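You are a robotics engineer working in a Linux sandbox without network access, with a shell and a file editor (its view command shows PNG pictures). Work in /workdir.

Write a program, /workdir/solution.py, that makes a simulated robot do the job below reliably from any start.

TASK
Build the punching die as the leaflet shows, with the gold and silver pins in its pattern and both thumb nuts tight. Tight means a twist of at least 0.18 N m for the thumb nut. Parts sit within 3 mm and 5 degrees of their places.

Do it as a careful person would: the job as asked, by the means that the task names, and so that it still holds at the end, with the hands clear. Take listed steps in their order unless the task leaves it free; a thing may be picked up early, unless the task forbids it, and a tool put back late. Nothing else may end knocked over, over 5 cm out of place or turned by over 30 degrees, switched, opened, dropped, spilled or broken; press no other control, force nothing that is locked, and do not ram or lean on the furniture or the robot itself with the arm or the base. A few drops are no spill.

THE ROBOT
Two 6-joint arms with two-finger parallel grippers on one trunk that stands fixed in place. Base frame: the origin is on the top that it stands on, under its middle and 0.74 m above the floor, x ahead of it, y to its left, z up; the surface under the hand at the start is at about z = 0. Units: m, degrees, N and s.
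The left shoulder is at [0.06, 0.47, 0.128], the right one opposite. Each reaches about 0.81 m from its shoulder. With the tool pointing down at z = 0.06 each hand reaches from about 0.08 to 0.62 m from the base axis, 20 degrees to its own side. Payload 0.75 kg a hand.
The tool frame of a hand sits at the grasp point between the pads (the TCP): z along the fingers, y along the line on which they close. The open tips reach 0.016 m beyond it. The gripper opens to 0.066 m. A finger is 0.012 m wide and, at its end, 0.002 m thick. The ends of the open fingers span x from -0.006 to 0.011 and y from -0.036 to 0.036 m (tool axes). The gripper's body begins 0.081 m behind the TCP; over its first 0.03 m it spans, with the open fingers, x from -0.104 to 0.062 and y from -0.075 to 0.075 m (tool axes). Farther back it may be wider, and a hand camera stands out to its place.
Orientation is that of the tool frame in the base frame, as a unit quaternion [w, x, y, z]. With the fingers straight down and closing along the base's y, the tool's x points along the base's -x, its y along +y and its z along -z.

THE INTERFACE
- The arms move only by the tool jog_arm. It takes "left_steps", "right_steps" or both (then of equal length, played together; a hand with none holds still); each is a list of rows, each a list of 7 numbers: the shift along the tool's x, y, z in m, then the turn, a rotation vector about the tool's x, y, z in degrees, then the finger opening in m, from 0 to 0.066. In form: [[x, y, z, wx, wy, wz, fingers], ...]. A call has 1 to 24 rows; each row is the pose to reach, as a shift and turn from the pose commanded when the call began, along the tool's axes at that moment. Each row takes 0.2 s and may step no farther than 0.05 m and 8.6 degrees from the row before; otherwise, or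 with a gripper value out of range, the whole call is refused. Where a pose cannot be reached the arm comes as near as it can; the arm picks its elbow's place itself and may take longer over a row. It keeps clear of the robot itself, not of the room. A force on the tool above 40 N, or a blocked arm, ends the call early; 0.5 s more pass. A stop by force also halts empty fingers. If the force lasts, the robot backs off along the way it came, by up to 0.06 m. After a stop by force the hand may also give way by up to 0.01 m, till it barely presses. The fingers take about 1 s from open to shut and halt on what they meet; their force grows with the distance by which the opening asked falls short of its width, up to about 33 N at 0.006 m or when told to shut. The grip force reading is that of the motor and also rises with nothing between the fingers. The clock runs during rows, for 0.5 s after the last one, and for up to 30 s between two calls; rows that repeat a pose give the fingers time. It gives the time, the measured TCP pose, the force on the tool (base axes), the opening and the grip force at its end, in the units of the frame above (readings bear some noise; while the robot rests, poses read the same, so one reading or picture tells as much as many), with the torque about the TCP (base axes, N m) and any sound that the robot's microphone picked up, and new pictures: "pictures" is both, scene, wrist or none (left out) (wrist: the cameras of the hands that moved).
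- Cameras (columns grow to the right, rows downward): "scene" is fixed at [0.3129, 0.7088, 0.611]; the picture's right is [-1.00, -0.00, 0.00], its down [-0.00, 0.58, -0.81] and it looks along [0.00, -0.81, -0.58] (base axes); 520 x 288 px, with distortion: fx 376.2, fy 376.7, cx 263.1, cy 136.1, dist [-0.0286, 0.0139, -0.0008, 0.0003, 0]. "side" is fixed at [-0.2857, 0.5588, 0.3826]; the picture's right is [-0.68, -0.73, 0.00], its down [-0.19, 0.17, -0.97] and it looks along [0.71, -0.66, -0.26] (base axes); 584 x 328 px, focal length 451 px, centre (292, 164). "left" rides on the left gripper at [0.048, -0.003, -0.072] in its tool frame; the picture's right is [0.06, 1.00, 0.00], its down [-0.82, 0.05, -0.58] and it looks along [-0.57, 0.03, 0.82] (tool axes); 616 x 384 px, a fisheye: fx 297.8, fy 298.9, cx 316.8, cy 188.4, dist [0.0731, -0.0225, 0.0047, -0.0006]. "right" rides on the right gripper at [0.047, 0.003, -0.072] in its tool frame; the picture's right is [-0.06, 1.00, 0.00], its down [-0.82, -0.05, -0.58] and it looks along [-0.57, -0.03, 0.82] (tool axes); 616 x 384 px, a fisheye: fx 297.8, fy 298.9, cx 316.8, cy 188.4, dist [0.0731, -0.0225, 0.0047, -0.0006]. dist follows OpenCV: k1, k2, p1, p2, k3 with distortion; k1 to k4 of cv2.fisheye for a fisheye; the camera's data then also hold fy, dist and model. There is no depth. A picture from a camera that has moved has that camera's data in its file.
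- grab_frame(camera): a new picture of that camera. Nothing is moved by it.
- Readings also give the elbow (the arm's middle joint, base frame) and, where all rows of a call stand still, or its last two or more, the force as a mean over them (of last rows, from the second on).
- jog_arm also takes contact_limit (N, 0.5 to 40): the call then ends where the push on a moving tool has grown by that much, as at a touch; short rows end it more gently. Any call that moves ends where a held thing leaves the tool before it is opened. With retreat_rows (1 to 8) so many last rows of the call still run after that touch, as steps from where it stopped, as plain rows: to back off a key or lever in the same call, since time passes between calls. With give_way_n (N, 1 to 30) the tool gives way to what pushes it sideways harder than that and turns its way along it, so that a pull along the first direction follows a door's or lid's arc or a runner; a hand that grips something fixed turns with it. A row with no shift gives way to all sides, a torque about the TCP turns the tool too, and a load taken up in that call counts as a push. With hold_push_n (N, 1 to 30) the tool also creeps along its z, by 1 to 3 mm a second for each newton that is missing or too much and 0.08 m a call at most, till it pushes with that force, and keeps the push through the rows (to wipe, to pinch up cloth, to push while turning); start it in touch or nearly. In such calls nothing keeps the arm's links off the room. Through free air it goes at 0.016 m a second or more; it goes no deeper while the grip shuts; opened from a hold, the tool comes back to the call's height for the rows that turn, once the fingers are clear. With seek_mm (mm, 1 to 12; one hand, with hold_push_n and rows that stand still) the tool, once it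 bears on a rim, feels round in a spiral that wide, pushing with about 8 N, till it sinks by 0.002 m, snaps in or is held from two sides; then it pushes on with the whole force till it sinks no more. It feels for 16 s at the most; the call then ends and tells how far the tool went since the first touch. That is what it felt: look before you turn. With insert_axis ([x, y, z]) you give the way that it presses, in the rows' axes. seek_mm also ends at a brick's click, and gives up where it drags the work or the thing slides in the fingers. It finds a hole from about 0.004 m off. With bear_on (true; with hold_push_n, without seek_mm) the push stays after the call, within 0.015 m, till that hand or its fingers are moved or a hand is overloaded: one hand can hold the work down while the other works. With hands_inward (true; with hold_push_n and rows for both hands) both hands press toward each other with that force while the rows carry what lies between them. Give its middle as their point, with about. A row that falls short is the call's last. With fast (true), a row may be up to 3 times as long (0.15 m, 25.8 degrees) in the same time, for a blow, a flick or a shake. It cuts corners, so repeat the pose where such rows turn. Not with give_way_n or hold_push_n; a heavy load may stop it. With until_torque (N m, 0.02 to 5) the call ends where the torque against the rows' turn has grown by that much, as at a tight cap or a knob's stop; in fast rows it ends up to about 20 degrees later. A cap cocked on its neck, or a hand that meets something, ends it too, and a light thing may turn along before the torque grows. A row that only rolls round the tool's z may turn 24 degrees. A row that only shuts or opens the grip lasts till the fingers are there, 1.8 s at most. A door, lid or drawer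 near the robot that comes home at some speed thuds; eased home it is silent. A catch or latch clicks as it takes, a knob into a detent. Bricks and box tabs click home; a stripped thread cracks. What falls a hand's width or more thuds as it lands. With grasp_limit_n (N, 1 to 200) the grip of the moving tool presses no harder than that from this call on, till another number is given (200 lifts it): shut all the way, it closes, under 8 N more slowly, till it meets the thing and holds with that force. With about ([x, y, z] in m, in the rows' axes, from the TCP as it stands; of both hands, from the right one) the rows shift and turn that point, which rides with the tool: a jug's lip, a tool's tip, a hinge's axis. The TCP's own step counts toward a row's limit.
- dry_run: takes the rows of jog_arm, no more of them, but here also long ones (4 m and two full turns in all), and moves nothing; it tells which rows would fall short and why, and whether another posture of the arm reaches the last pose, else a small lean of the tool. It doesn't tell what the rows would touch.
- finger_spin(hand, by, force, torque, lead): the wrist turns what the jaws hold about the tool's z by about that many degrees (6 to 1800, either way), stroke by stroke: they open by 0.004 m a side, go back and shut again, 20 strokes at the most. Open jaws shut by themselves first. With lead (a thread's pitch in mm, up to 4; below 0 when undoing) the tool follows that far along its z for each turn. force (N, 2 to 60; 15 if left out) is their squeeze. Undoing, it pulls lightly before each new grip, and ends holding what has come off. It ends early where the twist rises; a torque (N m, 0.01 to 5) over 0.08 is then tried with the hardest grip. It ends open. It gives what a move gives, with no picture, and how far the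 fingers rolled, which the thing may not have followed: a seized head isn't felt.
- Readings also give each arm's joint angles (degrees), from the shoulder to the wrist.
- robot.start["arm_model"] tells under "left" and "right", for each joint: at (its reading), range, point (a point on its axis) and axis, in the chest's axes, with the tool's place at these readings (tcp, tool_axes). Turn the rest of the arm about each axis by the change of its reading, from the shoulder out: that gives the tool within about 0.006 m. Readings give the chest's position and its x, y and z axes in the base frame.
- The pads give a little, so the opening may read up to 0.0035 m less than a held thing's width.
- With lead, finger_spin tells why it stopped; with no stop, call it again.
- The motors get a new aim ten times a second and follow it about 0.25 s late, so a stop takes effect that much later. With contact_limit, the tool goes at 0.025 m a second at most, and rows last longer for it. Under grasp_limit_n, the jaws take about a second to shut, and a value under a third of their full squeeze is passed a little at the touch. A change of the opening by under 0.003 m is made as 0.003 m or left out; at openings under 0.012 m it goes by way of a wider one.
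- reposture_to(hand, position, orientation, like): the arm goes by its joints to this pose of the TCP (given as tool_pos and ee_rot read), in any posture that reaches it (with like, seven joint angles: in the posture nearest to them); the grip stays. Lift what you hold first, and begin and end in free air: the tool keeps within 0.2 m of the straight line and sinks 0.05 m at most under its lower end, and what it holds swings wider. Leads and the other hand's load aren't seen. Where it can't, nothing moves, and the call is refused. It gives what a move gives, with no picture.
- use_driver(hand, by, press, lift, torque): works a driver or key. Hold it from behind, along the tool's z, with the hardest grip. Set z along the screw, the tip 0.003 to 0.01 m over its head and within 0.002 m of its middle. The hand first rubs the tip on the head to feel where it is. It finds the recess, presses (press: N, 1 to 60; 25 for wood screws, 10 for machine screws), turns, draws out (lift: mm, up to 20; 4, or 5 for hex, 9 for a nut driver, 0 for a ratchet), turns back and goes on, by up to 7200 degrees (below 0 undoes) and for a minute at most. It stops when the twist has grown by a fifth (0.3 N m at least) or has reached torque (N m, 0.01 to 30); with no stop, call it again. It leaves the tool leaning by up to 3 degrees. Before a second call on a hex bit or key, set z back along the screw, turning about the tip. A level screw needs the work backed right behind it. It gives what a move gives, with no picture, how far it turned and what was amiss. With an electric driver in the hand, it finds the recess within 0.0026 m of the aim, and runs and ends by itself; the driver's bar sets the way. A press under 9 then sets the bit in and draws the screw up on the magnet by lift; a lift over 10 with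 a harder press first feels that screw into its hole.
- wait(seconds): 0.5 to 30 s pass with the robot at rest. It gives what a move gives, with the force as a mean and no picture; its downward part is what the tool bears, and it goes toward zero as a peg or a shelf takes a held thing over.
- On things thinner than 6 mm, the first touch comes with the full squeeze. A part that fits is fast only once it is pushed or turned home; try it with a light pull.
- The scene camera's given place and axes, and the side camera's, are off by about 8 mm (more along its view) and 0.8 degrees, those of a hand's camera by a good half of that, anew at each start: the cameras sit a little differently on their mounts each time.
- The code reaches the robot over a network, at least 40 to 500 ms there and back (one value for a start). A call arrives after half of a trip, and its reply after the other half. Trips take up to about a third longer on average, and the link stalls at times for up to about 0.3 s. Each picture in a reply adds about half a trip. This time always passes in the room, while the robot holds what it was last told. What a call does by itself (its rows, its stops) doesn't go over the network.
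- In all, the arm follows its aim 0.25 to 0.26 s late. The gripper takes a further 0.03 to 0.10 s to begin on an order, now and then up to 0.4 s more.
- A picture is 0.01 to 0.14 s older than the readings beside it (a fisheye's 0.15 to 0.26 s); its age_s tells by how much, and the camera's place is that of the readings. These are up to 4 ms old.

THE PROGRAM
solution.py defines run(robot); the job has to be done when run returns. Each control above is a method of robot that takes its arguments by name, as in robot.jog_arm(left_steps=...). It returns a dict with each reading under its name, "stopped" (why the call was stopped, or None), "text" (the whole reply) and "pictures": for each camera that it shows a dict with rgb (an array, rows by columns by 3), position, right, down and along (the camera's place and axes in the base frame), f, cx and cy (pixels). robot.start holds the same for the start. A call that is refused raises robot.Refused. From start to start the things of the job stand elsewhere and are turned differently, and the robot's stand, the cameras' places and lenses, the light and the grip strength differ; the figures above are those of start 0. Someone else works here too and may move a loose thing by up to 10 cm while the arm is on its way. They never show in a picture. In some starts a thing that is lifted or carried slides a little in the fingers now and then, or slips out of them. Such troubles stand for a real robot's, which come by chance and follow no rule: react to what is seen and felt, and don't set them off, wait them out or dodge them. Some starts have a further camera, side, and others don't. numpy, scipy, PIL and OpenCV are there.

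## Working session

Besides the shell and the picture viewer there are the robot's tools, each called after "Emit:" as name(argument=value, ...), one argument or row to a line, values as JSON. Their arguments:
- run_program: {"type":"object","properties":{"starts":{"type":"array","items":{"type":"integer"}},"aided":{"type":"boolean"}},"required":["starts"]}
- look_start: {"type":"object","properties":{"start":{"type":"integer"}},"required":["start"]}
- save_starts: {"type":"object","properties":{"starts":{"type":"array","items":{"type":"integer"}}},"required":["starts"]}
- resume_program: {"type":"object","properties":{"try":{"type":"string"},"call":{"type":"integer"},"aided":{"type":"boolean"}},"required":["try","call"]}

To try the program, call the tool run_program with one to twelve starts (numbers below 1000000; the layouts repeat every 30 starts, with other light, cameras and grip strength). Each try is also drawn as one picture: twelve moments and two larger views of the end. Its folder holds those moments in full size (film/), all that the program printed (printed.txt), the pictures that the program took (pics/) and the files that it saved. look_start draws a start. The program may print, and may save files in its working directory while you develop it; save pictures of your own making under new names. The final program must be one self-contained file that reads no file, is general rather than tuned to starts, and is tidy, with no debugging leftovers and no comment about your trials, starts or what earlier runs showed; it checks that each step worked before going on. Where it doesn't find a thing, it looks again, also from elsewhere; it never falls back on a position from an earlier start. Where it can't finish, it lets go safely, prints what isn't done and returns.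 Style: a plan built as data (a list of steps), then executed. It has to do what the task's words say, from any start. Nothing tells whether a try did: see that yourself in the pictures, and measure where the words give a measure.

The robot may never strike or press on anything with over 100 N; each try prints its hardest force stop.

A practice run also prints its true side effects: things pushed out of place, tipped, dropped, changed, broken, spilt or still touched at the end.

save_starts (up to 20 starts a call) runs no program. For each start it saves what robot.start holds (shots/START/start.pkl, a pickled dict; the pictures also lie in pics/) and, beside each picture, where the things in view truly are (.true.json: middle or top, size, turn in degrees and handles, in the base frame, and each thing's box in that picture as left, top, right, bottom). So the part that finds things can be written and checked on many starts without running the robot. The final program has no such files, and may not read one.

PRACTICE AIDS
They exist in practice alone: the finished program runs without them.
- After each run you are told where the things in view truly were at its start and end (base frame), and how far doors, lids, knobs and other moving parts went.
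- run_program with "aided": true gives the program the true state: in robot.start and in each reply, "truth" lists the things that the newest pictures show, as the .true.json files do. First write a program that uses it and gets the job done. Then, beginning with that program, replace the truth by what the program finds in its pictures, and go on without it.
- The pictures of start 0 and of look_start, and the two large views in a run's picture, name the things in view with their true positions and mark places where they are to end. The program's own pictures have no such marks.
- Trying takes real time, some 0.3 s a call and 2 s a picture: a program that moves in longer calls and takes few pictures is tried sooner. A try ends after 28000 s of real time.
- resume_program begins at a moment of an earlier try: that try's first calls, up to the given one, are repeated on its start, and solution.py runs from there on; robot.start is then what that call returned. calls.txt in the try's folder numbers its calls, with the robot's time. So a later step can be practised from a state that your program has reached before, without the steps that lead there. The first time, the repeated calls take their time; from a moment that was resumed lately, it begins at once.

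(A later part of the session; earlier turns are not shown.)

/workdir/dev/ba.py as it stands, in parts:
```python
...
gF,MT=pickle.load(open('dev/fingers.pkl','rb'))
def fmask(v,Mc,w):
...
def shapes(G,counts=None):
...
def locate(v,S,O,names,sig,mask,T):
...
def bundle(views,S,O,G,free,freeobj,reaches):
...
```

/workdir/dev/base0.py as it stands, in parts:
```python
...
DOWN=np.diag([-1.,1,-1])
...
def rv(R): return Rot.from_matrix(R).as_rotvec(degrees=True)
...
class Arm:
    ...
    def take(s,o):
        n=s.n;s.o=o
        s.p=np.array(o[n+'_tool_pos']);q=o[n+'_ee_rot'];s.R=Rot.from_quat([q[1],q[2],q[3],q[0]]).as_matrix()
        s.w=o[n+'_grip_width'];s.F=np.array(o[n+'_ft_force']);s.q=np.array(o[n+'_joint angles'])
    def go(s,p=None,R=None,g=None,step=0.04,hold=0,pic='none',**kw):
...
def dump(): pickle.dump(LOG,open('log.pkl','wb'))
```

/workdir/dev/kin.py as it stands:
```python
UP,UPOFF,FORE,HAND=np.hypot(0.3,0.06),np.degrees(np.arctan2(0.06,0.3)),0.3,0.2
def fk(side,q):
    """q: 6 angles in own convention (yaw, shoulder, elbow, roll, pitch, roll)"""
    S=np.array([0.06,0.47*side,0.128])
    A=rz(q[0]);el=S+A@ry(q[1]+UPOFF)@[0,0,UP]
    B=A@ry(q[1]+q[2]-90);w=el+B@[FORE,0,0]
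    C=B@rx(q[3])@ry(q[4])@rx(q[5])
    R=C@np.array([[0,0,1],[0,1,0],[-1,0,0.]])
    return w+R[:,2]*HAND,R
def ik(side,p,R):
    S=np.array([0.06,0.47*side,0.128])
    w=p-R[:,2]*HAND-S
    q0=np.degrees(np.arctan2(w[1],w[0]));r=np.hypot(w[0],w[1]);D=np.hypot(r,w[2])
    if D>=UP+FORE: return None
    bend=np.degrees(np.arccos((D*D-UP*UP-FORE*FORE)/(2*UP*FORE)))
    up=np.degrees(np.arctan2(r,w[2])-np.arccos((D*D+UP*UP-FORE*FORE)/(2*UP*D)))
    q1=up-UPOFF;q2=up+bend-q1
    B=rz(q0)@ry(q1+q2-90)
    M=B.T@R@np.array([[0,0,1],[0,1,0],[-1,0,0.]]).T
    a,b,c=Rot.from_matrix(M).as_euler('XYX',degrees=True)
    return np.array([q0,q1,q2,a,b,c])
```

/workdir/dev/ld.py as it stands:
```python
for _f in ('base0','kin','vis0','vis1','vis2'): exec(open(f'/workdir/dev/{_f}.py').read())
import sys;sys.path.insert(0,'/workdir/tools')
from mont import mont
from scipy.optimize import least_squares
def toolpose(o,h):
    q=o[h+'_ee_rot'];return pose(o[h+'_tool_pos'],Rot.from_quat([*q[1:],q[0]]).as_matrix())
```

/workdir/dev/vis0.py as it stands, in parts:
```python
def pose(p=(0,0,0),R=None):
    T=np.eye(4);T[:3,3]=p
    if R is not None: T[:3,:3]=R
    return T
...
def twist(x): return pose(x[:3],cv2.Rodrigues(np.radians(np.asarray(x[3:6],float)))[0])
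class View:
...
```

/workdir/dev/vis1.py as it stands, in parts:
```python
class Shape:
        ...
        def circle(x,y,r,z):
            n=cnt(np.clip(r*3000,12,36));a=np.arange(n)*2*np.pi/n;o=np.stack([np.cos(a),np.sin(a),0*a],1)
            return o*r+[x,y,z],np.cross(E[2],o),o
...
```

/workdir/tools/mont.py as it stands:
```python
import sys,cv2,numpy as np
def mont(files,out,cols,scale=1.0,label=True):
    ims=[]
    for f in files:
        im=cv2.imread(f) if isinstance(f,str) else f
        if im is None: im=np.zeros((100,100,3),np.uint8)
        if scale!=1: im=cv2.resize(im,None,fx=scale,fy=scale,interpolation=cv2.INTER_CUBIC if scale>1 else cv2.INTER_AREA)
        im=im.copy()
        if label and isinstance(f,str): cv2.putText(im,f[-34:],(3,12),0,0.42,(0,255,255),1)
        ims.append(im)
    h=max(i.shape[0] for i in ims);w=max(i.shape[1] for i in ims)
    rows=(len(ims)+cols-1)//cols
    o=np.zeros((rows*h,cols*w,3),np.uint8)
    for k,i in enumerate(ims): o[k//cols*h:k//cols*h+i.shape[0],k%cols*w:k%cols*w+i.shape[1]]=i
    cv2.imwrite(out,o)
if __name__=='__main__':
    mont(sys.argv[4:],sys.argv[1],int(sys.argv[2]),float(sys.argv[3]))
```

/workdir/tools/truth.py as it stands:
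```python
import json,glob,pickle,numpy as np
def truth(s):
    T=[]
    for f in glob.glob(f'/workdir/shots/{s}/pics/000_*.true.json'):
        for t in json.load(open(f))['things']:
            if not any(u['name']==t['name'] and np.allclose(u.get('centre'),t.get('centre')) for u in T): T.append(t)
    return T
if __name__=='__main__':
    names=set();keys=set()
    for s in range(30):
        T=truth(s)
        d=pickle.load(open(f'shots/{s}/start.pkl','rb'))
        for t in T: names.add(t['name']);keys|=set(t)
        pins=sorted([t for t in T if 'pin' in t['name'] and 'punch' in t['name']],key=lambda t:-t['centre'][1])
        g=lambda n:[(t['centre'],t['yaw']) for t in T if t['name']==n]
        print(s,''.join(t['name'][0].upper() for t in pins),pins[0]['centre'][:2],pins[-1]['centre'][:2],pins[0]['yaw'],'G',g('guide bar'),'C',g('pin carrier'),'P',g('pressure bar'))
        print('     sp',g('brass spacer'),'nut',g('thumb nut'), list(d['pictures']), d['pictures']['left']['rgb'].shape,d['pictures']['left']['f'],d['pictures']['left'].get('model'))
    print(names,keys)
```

View /workdir/v/a.png

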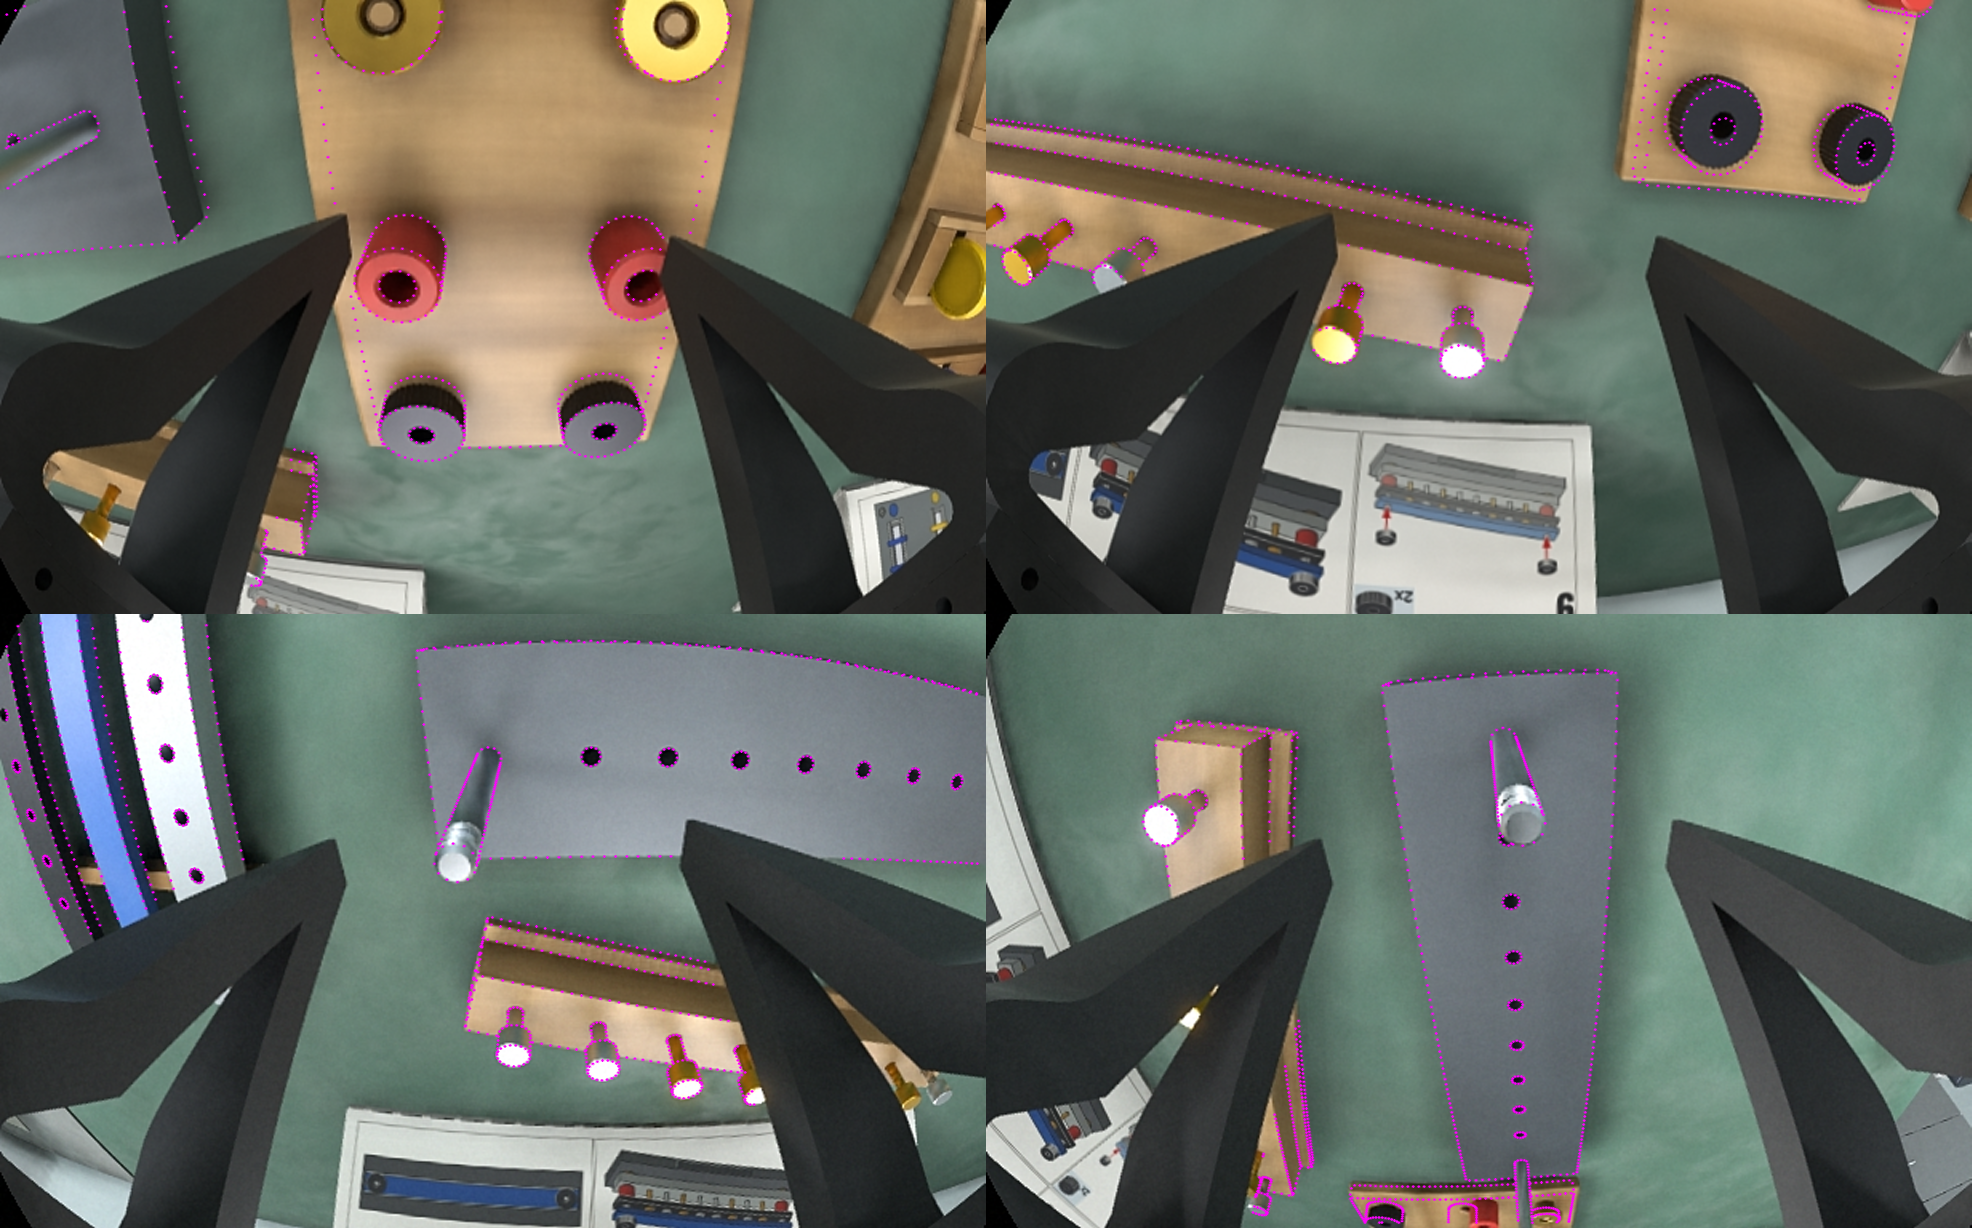

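```bash
cd /workdir; cat > /tmp/t2.py <<'E'
exec(open('dev/ba.py').read())
views,O,G=pickle.load(open('/tmp/ba.pkl','rb'));G.update(tW=106,pitch=25.4,sz=23,tH=10);S=shapes(G)
S=bundle(views,S,O,G,[k for k in G if k not in('gW','pitch','tH')],['die','rack','tray','press','carrier'],(8,6,6,4,4,4,4,3,3,3,2,2,2,2))
print({k:round(float(v),2) for k,v in G.items()})
for k in O: print(k,O[k][:3,3],np.degrees(np.arctan2(O[k][1,0],O[k][0,0])).round(2))
pickle.dump((views,O,G),open('dev/ba10.pkl','wb'))
# link lengths
for run in ('004_start0','006_start10'):
  L=pickle.load(open(f'runs/{run}/log.pkl','rb'))
  for h,sd in (('left',1),('right',-1)):
    E=[]
    for e in L:
        o=e['o'];q=np.array(o[h+'_joint angles'])[[0,1,3,4,5,6]]*[-sd,1,1,-sd,1,-sd];p,R=fk(sd,q);T=toolpose(o,h);E.append(np.r_[(p-T[:3,3])*1e3,rv(R@T[:3,:3].T)])
    print(run,h,np.mean(E,0),np.std(E,0))
E
python3 /tmp/t2.py
cat > dev/e4.py <<'E'
def quat(R):
    q=Rot.from_matrix(R).as_quat();return [float(q[3]),*map(float,q[:3])]
def run(robot):
    L=Arm(robot,'left');R=Arm(robot,'right')
    rng=np.random.default_rng(1)
    for A,p in((L,[0.25,0.3,0.2]),(R,[0.27,-0.1,0.14])):
        o=robot.reposture_to(hand=A.n,position=p,orientation=quat(DOWN))
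        A.cp=np.array(p);A.cR=DOWN.copy();A.take(o)
    R.go(hold=1,pic='wrist')
    q0=ik(-1,R.cp,R.cR)
    seq=[0.15]*8+[-0.15]*16+[0.15]*8+[0.8,-1.6,1.2,-0.4,0.6,0.3,-1.2,-0.3]
    q=q0.copy()
    for k,d in enumerate(seq):
        q=q+d*np.array([1,1,-1,1,1,1]);p,Rm=fk(-1,q);R.go(p,Rm,hold=1,pic='wrist')
    dump()
E
cat dev/base0.py dev/kin.py dev/e4.py > solution.py
```

```text
median res 0.17361687123775482 0.9467466160056993
{'dL': 283.75, 'dW': 71.87, 'dH': 17.78, 'post': 121.85, 'pr': 3.99, 'pz': 91.75, 'pitch': 25.4, 'dh': 3.1, 'gh': 3.33, 'gH': 4.27, 'ch': 3.07, 'cH': 4.18, 'bH': 4.58, 'gW': 30.0, 'cW': 26.03, 'bW': 23.64, 'rL': 289.88, 'rW': 32.0, 'rH': 29.33, 'fL': 289.76, 'fW': 48.21, 'fH': 5.27, 'hr': 6.33, 'hh': 9.88, 'sr': 3.09, 'tL': 168.49, 'tW': 107.43, 'tH': 10.0, 'sR': 11.93, 'sr2': 4.6, 'bR': 10.45, 'br': 4.49, 'nR': 13.86, 'nr': 4.13, 'tx': -0.58, 'sz': 22.06, 'bz': 28.22, 'nz': 23.58, 'lz': 56.27}
guide [ 0.268 -0.259  0.012] -6.0
carrier [ 0.2568 -0.3663  0.012 ] -5.99
press [ 0.2621 -0.3136  0.012 ] -6.0
rack [ 0.43   -0.0174  0.    ] 75.09
tray [0.3408 0.2119 0.    ] -0.18
die [ 0.2965 -0.0228  0.    ] 90.21
004_start0 left [ 0.3347 -0.4003 -0.0517  0.0045  0.006  -0.0815] [0.1538 0.1397 0.2577 0.0312 0.0462 0.0472]
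004_start0 right [ 0.1346  0.405  -0.6076  0.018   0.0751  0.0482] [0.2024 0.2414 0.453  0.0714 0.0462 0.0413]
006_start10 left [ 0.2633 -0.3931 -0.2941 -0.0233  0.0443 -0.0868] [0.207  0.1312 0.2308 0.0526 0.0728 0.0376]
006_start10 right [ 0.1825  0.2927 -0.3355 -0.0149  0.0426  0.0558] [0.2371 0.2058 0.2436 0.0638 0.0652 0.0561]
```

Emit:
run_program(
  starts=[10],
)

```text
start 10: the program ran to its end; ended at 59 s after 43 calls; force stops 0; side effects: none; picture: runs/007_start10/film.png
truly, at the start (base frame, m): guide bar middle [0.268, -0.259, 0.019], turned -6.0 degrees; pin carrier middle [0.257, -0.366, 0.016], turned -6.0 degrees; pressure bar middle [0.263, -0.314, 0.016], turned -6.0 degrees; long punch pin middle [0.453, 0.07, 0.032], turned -105.0 degrees; short punch pin middle [0.462, 0.105, 0.03], turned -105.0 degrees; long punch pin middle [0.444, 0.035, 0.032], turned -105.0 degrees; short punch pin middle [0.435, 0.0, 0.03], turned -105.0 degrees; short punch pin middle [0.407, -0.104, 0.03], turned -105.0 degrees; long punch pin middle [0.425, -0.035, 0.032], turned -105.0 degrees; short punch pin middle [0.398, -0.139, 0.03], turned -105.0 degrees; long punch pin middle [0.416, -0.069, 0.032], turned -105.0 degrees; brass spacer middle [0.281, 0.241, 0.021], turned -90.0 degrees; urethane buffer middle [0.341, 0.241, 0.02], turned -90.0 degrees; brass spacer middle [0.281, 0.181, 0.021], turned -90.0 degrees; urethane buffer middle [0.341, 0.181, 0.02], turned -90.0 degrees; thumb nut middle [0.401, 0.241, 0.017], turned 90.0 degrees
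truly, at the end (base frame, m): guide bar middle [0.268, -0.259, 0.019], turned -6.0 degrees; pin carrier middle [0.257, -0.366, 0.016], turned -6.0 degrees; pressure bar middle [0.263, -0.314, 0.016], turned -6.0 degrees; long punch pin middle [0.453, 0.07, 0.032], turned -105.0 degrees; short punch pin middle [0.462, 0.105, 0.03], turned -105.0 degrees; long punch pin middle [0.444, 0.035, 0.032], turned -105.0 degrees; short punch pin middle [0.435, 0.0, 0.03], turned -105.0 degrees; short punch pin middle [0.407, -0.104, 0.03], turned -105.0 degrees; long punch pin middle [0.425, -0.035, 0.032], turned -105.0 degrees; short punch pin middle [0.398, -0.139, 0.03], turned -105.0 degrees; long punch pin middle [0.416, -0.069, 0.032], turned -105.0 degrees; brass spacer middle [0.281, 0.241, 0.021], turned -90.0 degrees; urethane buffer middle [0.341, 0.241, 0.02], turned -90.0 degrees; brass spacer middle [0.281, 0.181, 0.021], turned -90.0 degrees; urethane buffer middle [0.341, 0.181, 0.02], turned -90.0 degrees; thumb nut middle [0.401, 0.241, 0.017], turned 90.0 degrees
```

```bash
cd /workdir; cat > tools/plot.py <<'E'
import cv2,numpy as np
COL=[(0,0,220),(0,150,0),(220,0,0),(0,150,200),(180,0,180),(150,150,0),(0,0,0)]
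def plot(series,title='',w=620,h=260,x=None,lines=True):
    im=np.full((h,w,3),255,np.uint8);A=np.concatenate([np.ravel(s) for s in series]);lo,hi=np.nanmin(A),np.nanmax(A);hi+=1e-9
    Y=lambda y:int(h-15-(y-lo)/(hi-lo)*(h-35))
    st=10**np.floor(np.log10((hi-lo)/2));st*=2 if (hi-lo)/st>10 else 1
    for y in np.arange(np.ceil(lo/st)*st,hi,st): cv2.line(im,(40,Y(y)),(w,Y(y)),(220,220,220));cv2.putText(im,'%.4g'%round(y,6),(0,Y(y)+4),0,.38,(0,0,0))
    for k,s in enumerate(series):
        xs=np.arange(len(s)) if x is None else np.asarray(x[k] if isinstance(x,list) else x);al=xs if not isinstance(x,list) else np.concatenate(x)
        pts=[(int(45+(a-al.min())/(np.ptp(al)+1e-9)*(w-55)),Y(b)) for a,b in zip(xs,s) if np.isfinite(b)]
        for p in pts: cv2.circle(im,p,2,COL[k%7],-1)
        if lines: cv2.polylines(im,[np.array(pts)],False,COL[k%7],1,cv2.LINE_AA)
    if x is not None: title+=' x %.3g..%.3g'%(al.min(),al.max())
    cv2.putText(im,title,(45,13),0,.45,(0,0,0));return im
E
cat > /tmp/t2.py <<'E'
exec(open('dev/ba.py').read())
from plot import plot
views,O,G=pickle.load(open('dev/ba10.pkl','rb'));S=shapes(G)
L=pickle.load(open('runs/007_start10/log.pkl','rb'));M=pickle.load(open('dev/mount.pkl','rb'))['right']
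V=[]
for e in L:
    v=View(e['o']['pictures']['right']);v.T=v.T0@inv(M)@pose([.0036,0,0])@MT[10,'right'];v.mask=fmask(v,MT[10,'right'],.066);v.skip=('tray',)
    v.T=pose([.0014,-.0028,.001])@v.T
    locate(v,S,O,['die','rack','guide'],np.array([.003,.003,.003,1,1,1]),v.mask,None);V.append(v)
bundle(V,S,O,G,[],[],(4,3,3,2,2,2))
Q=lambda T:ik(-1,T[:3,3],T[:3,:3])
qc=np.array([ik(-1,e['cp'],e['cR']) for e in L]);qm=np.array([Q(v.T0@inv(M)) for v in V]);qt=np.array([Q(v.T@inv(MT[10,'right'])@pose([-.0036,0,0])) for v in V])
qj=np.array([np.array(e['o']['right_joint angles'])[[0,1,3,4,5,6]] for e in L])
print((qt-qm).mean(0),(qt-qm).std(0),(qj-qm).mean(0))
d=np.array([(v.T@inv(MT[10,'right'])@pose([-.0036,0,0]))[:3,3]-(v.T0@inv(M))[:3,3] for v in V])*1e3;print(d.mean(0),d.std(0))
mont([plot([qc[:,j]-qc[0,j],qm[:,j]-qc[0,j],qt[:,j]-qc[0,j]-(qt-qm).mean(0)[j],qj[:,j]-qc[0,j]],f'joint {j}: cmd red, read green, true blue') for j in range(6)]+[plot(list(d.T),'true-read mm')],'v/a.png',3)
E
python3 /tmp/t2.py
```

```text
median res 0.17256157100200653 0.9207393483709273
[-0.1303  0.2961 -0.4583 -0.5155  1.0396 -0.9551] [0.0332 0.0346 0.065  0.0505 0.0462 0.0318] [-0.0093  0.0389 -0.0078  0.027  -0.0001 -0.142 ]
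[ 1.6542 -2.6081  0.2116] [0.2516 0.2629 0.235 ]
```

View /workdir/v/a.png

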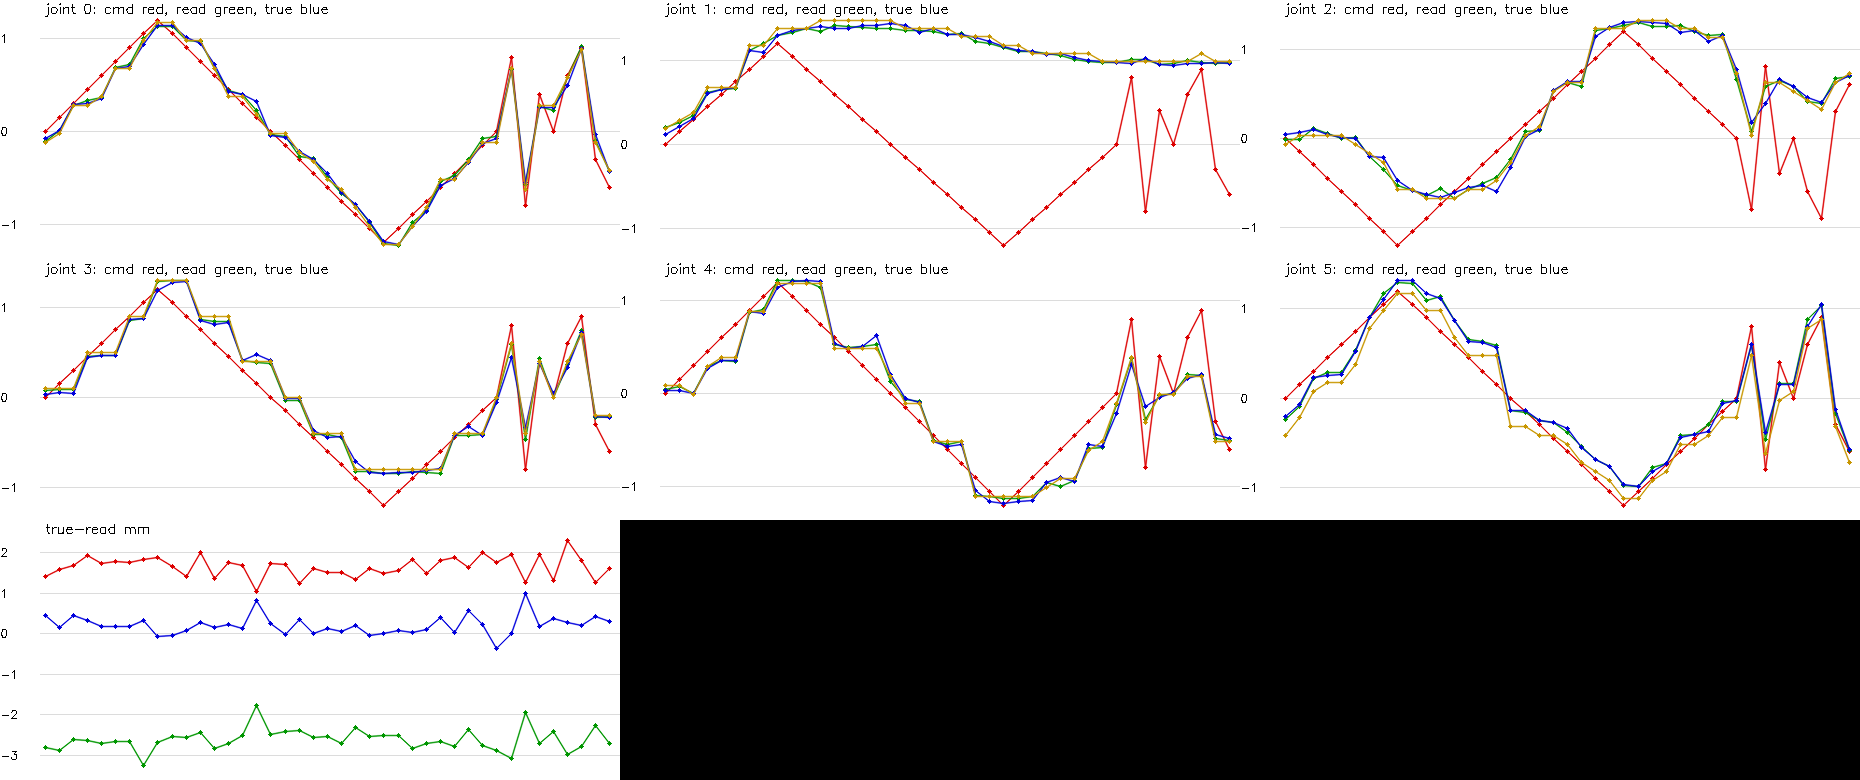

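```bash
cd /workdir
cat > dev/e5.py <<'E'
def quat(R):
    q=Rot.from_matrix(R).as_quat();return [float(q[3]),*map(float,q[:3])]
def run(robot):
    rng=np.random.default_rng(1);SD=dict(left=1,right=-1);C={};Q0={};log=[]
    for h,p in(('left',[0.3,0.14,0.17]),('right',[0.3,-0.08,0.17])):
        o=robot.reposture_to(hand=h,position=p,orientation=quat(DOWN));C[h]=(np.array(p),DOWN.copy());Q0[h]=ik(SD[h],np.array(p),DOWN)
    def play(Q,tag):
        kw={}
        for h in Q:
            cp,cR=C[h];rows=[]
            for q in Q[h]:
                p,R=fk(SD[h],q);rows.append([*map(float,cR.T@(p-cp)),*map(float,rv(cR.T@R)),0.066])
            kw[h+'_steps']=rows;C[h]=(p,R)
        o=robot.jog_arm(**kw);o.pop('pictures');log.append((tag,Q,o))
    q={h:Q0[h].copy() for h in SD}
    amp=np.array([1,2.2,1.5,1.2,1.2,1.2])*np.array([.6,.8,.8,1,1,1])
    for k in range(70):
        Q={}
        for h in SD:
            t=Q0[h]+rng.uniform(-1,1,6)*amp*[1,1.0,1,1,1,1]
            t[1]=Q0[h][1]+np.clip(q[h][1]-Q0[h][1]+rng.uniform(-2.2,2.2),-2.5,2.)
            Q[h]=[(q[h]+t)/2,t] if k>=35 else [t];q[h]=t
            if np.linalg.norm(fk(SD[h],t)[0]-C[h][0])>0.045: Q[h]=None
        if any(v is None for v in Q.values()):
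            Q={h:[(ik(SD[h],*C[h])+q[h])/2,q[h]] for h in SD}
        play(Q,'step')
    # repeatability: run-up then approach
    for n in (1,3,8):
        for k in range(10):
            Q={};D={}
            for h in SD:
                D[h]=Q0[h]+rng.uniform(-.3,.3,6);a=ik(SD[h],*C[h]);b=D[h]+np.array([-.8,-3.2,-3,-1.5,3,-1.5])*[1,1,1,1,1,1];Q[h]=[a+(b-a)*f for f in (.34,.67,1,1,1)]+[b+(D[h]-b)*(i+1)/n for i in range(n)] if n>1 else [a+(b-a)*f for f in (.34,.67,1,1,1)]+[b+(D[h]-b)*f for f in (.5,1)]
            play(Q,f'rep{n}')
            play({h:[D[h]] for h in SD},f'rest{n}')
    pickle.dump(log,open('log.pkl','wb'))
E
cat dev/base0.py dev/kin.py dev/e5.py > solution.py
```

```text
(no output)
```

Emit:
run_program(
  starts=[10],
)

```text
start 10: the program ran to its end; ended at 191 s after 132 calls; force stops 0; side effects: none; picture: runs/008_start10/film.png
truly, at the start (base frame, m): guide bar middle [0.268, -0.259, 0.019], turned -6.0 degrees; pin carrier middle [0.257, -0.366, 0.016], turned -6.0 degrees; pressure bar middle [0.263, -0.314, 0.016], turned -6.0 degrees; long punch pin middle [0.453, 0.07, 0.032], turned -105.0 degrees; short punch pin middle [0.462, 0.105, 0.03], turned -105.0 degrees; long punch pin middle [0.444, 0.035, 0.032], turned -105.0 degrees; short punch pin middle [0.435, 0.0, 0.03], turned -105.0 degrees; short punch pin middle [0.407, -0.104, 0.03], turned -105.0 degrees; long punch pin middle [0.425, -0.035, 0.032], turned -105.0 degrees; short punch pin middle [0.398, -0.139, 0.03], turned -105.0 degrees; long punch pin middle [0.416, -0.069, 0.032], turned -105.0 degrees; brass spacer middle [0.281, 0.241, 0.021], turned -90.0 degrees; urethane buffer middle [0.341, 0.241, 0.02], turned -90.0 degrees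; brass spacer middle [0.281, 0.181, 0.021], turned -90.0 degrees; urethane buffer middle [0.341, 0.181, 0.02], turned -90.0 degrees; thumb nut middle [0.401, 0.241, 0.017], turned 90.0 degrees
truly, at the end (base frame, m): guide bar middle [0.268, -0.259, 0.019], turned -6.0 degrees; pin carrier middle [0.257, -0.366, 0.016], turned -6.0 degrees; pressure bar middle [0.263, -0.314, 0.016], turned -6.0 degrees; long punch pin middle [0.453, 0.07, 0.032], turned -105.0 degrees; short punch pin middle [0.462, 0.105, 0.03], turned -105.0 degrees; long punch pin middle [0.444, 0.035, 0.032], turned -105.0 degrees; short punch pin middle [0.435, 0.0, 0.03], turned -105.0 degrees; short punch pin middle [0.407, -0.104, 0.03], turned -105.0 degrees; long punch pin middle [0.425, -0.035, 0.032], turned -105.0 degrees; short punch pin middle [0.398, -0.139, 0.03], turned -105.0 degrees; long punch pin middle [0.416, -0.069, 0.032], turned -105.0 degrees; brass spacer middle [0.281, 0.241, 0.021], turned -90.0 degrees; urethane buffer middle [0.341, 0.241, 0.02], turned -90.0 degrees; brass spacer middle [0.281, 0.181, 0.021], turned -90.0 degrees; urethane buffer middle [0.341, 0.181, 0.02], turned -90.0 degrees; thumb nut middle [0.401, 0.241, 0.017], turned 90.0 degrees
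```

```bash
cd /workdir; cat > /tmp/t2.py <<'E'
exec(open('dev/ld.py').read())
from plot import plot
import glob
L=pickle.load(open(sorted(glob.glob('runs/*'))[-1]+'/log.pkl','rb'));SD=dict(left=1,right=-1)
def qm(o,h):
    T=toolpose(o,h);a=ik(SD[h],T[:3,3],T[:3,:3]);b=np.array(o[h+'_joint angles'])[[0,1,3,4,5,6]]*[-SD[h],1,1,-SD[h],1,-SD[h]];return (a+b)/2
ims=[]
for j in range(6):
    X=[];Y=[]
    for h in SD:
        x=[];y=[]
        for a,b in zip(L,L[1:]):
            if b[0]=='step': x.append(b[1][h][-1][j]-qm(a[2],h)[j]);y.append(qm(b[2],h)[j]-qm(a[2],h)[j])
        X.append(np.array(x));Y.append(np.array(y))
    ims.append(plot([x-y for x,y in zip(X,Y)],f'j{j} (cmd-final) vs (cmd-before)',x=X,lines=False))
mont(ims,'v/a.png',3)
for tag in ('rep1','rest1','rep3','rest3','rep8','rest8'):
    for h in SD:
        E=np.array([qm(o,h)-Q[h][-1] for t,Q,o in L if t==tag]);P=np.array([np.array(o[h+'_tool_pos'])-fk(SD[h],Q[h][-1])[0] for t,Q,o in L if t==tag])*1e3
        print(tag,h,E.mean(0).round(2),E.std(0).round(2),P.mean(0).round(1),P.std(0).round(2))
print(np.diff([o['time_s'] for t,Q,o in L])[[5,6,7,40,41,72,73]])
E
python3 /tmp/t2.py
```

```text
rep1 left [-0.1   0.1  -0.03 -0.22  0.12 -0.06] [0.12 0.11 0.18 0.12 0.16 0.16] [-1.3 -0.5 -0.4] [0.68 0.7  0.52]
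rep1 right [-0.15  0.2  -0.28 -0.15  0.38 -0.23] [0.08 0.15 0.31 0.08 0.24 0.1 ] [ 1.4 -1.2  0.1] [0.47 0.58 0.79]
rest1 left [-0.06  0.22  0.04 -0.18  0.09 -0.04] [0.12 0.14 0.22 0.1  0.17 0.17] [-1.1 -0.2 -1.5] [0.72 0.71 0.88]
rest1 right [-0.13  0.23 -0.08 -0.13  0.22 -0.2 ] [0.08 0.15 0.28 0.09 0.2  0.12] [ 1.  -1.3 -1.2] [0.39 0.64 0.68]
rep3 left [-0.09  0.03  0.11 -0.19  0.01  0.02] [0.11 0.08 0.18 0.09 0.2  0.12] [-1.4 -0.2 -0.6] [0.55 0.59 0.82]
rep3 right [-0.19  0.22 -0.14 -0.05  0.14 -0.32] [0.05 0.19 0.33 0.08 0.22 0.2 ] [ 1.4 -0.9 -0.8] [0.72 0.65 0.54]
rest3 left [-0.07  0.14  0.18 -0.08 -0.02  0.03] [0.09 0.12 0.22 0.12 0.22 0.13] [-1.1  0.3 -1.7] [0.68 0.58 1.14]
rest3 right [-0.17  0.33 -0.1  -0.03  0.13 -0.3 ] [0.07 0.19 0.34 0.07 0.2  0.2 ] [ 1.2 -0.8 -1.9] [0.82 0.75 0.99]
rep8 left [-0.08  0.1   0.06 -0.22  0.02 -0.05] [0.08 0.12 0.15 0.14 0.12 0.16] [-1.3 -0.3 -0.8] [0.51 0.54 0.43]
rep8 right [-0.2   0.16 -0.04 -0.07  0.13 -0.35] [0.08 0.14 0.16 0.09 0.19 0.13] [ 1.4 -1.3 -0.8] [0.57 0.33 0.72]
rest8 left [-0.08  0.14  0.13 -0.15 -0.01 -0.06] [0.08 0.1  0.14 0.18 0.1  0.16] [-1.2 -0.1 -1.4] [0.67 0.65 0.37]
rest8 right [-0.18  0.18  0.02 -0.07  0.09 -0.35] [0.09 0.13 0.17 0.09 0.21 0.14] [ 1.1 -1.3 -1.4] [0.61 0.33 0.88]
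[1.2 1.1 1.  1.2 1.2 1.  2.2]
```

View /workdir/v/a.png

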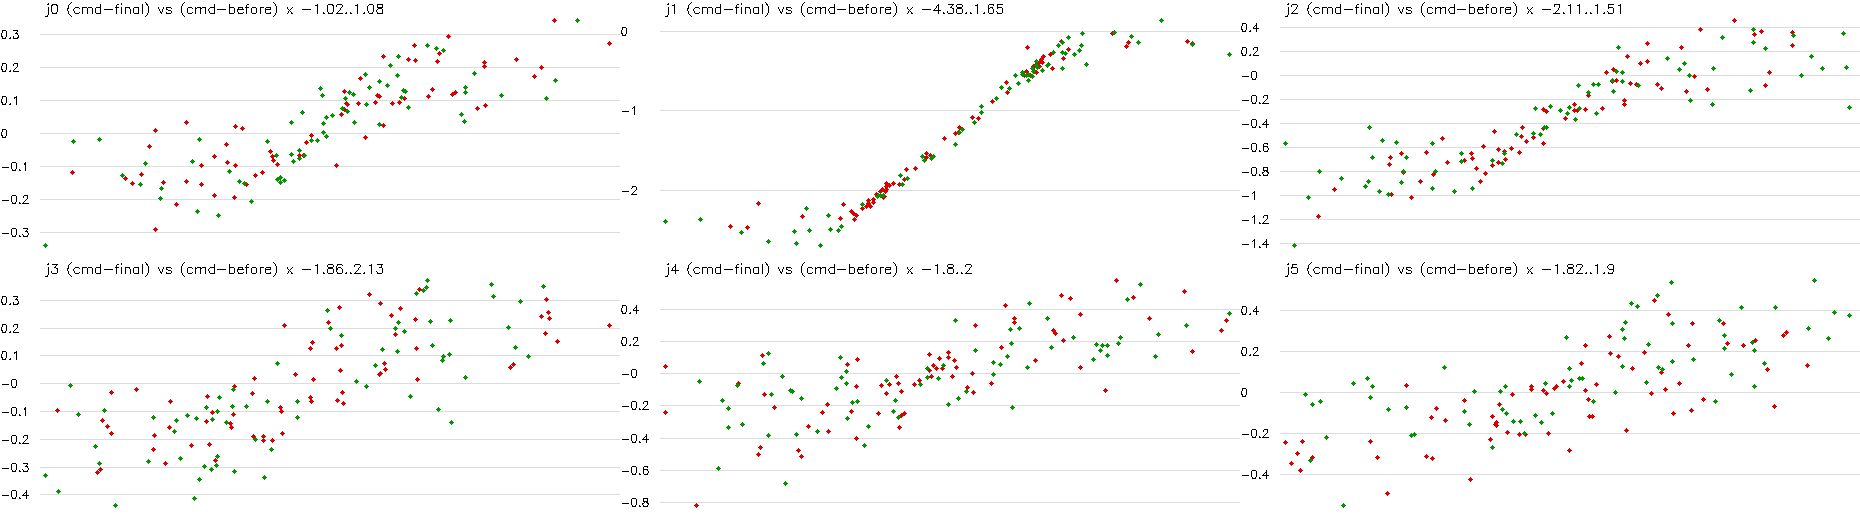

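```bash
cd /workdir; sed -i 's/np.hypot(0.3,0.06),np.degrees(np.arctan2(0.06,0.3))/np.hypot(0.3,0.05955),np.degrees(np.arctan2(0.05955,0.3))/' dev/kin.py; cat > /tmp/t2.py <<'E'
exec(open('dev/ba.py').read())
views,O,G=pickle.load(open('dev/ba10.pkl','rb'));M=pickle.load(open('dev/mount.pkl','rb'))
for h,sd in (('right',-1),('left',1)):
  V=[v for v in views if v.name[4:]==h]
  Q=[(lambda T:ik(sd,T[:3,3],T[:3,:3]))(v.T0@inv(M[h])) for v in V]
  for sag in (0,1):
    def f(x):
        out=[]
        for v,q in zip(V,Q):
            a=np.radians(q);dq=x[:6].copy();l2=np.sin(a[1]+a[2]);l1=np.sin(a[1]+.196)+.6*l2
            dq[1]+=sag*x[12]*(l1-1);dq[2]+=sag*x[13]*(l2-1)
            T=pose(*fk(sd,q+dq))@pose([.0036,0,0])@twist(x[6:12]*[1e-3,1e-3,1e-3,1,1,1])@MT[10,h]@pose([0,0,.12]);A=v.T@pose([0,0,.12])
            out+=[*(T-A)[:3,3]*1e3/.3,*rv(T[:3,:3]@A[:3,:3].T)/.1]
        return np.r_[out,x/[2,2,2,2,2,2,1,1,1,.3,.3,.3,1,1]]
    r=least_squares(f,np.zeros(14));e=r.fun[:-14].reshape(-1,6)*[.3,.3,.3,.1,.1,.1];print(h,r.x.round(2),e.std(0).round(2))
ims=[]
for s,b in ((0,(160,0,390,150)),(7,(200,0,430,150))):
    im=cv2.imread(f'shots/{s}/pics/000_side.png')[b[1]:b[3],b[0]:b[2]];ims.append(cv2.resize((255*(im/255.)**.6).astype(np.uint8),None,fx=4,fy=4,interpolation=cv2.INTER_CUBIC))
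mont(ims,'v/a.png',2)
E
python3 /tmp/t2.py
```

```text
right [-0.16  0.31 -0.55 -0.39  1.21 -0.96 -0.13 -0.09  0.05  0.02 -0.11 -0.02  0.    0.  ] [0.7  0.77 0.92 0.06 0.08 0.14]
right [-0.19  0.45 -0.45 -0.35  1.05 -1.    0.1  -0.15 -1.29  0.04 -0.18 -0.02 -0.36  0.65] [0.67 0.74 0.75 0.06 0.12 0.14]
left [-0.12 -0.06  0.17  1.96  1.91  1.93 -3.72 -2.49  0.09  0.67 -0.2   0.06  0.    0.  ] [1.15 0.5  1.15 0.2  0.24 0.18]
left [-0.12 -0.18  0.25  1.96  1.87  1.93 -3.87 -2.68  0.46  0.61 -0.15  0.06  0.12 -0.03] [1.15 0.49 1.16 0.2  0.23 0.18]
```

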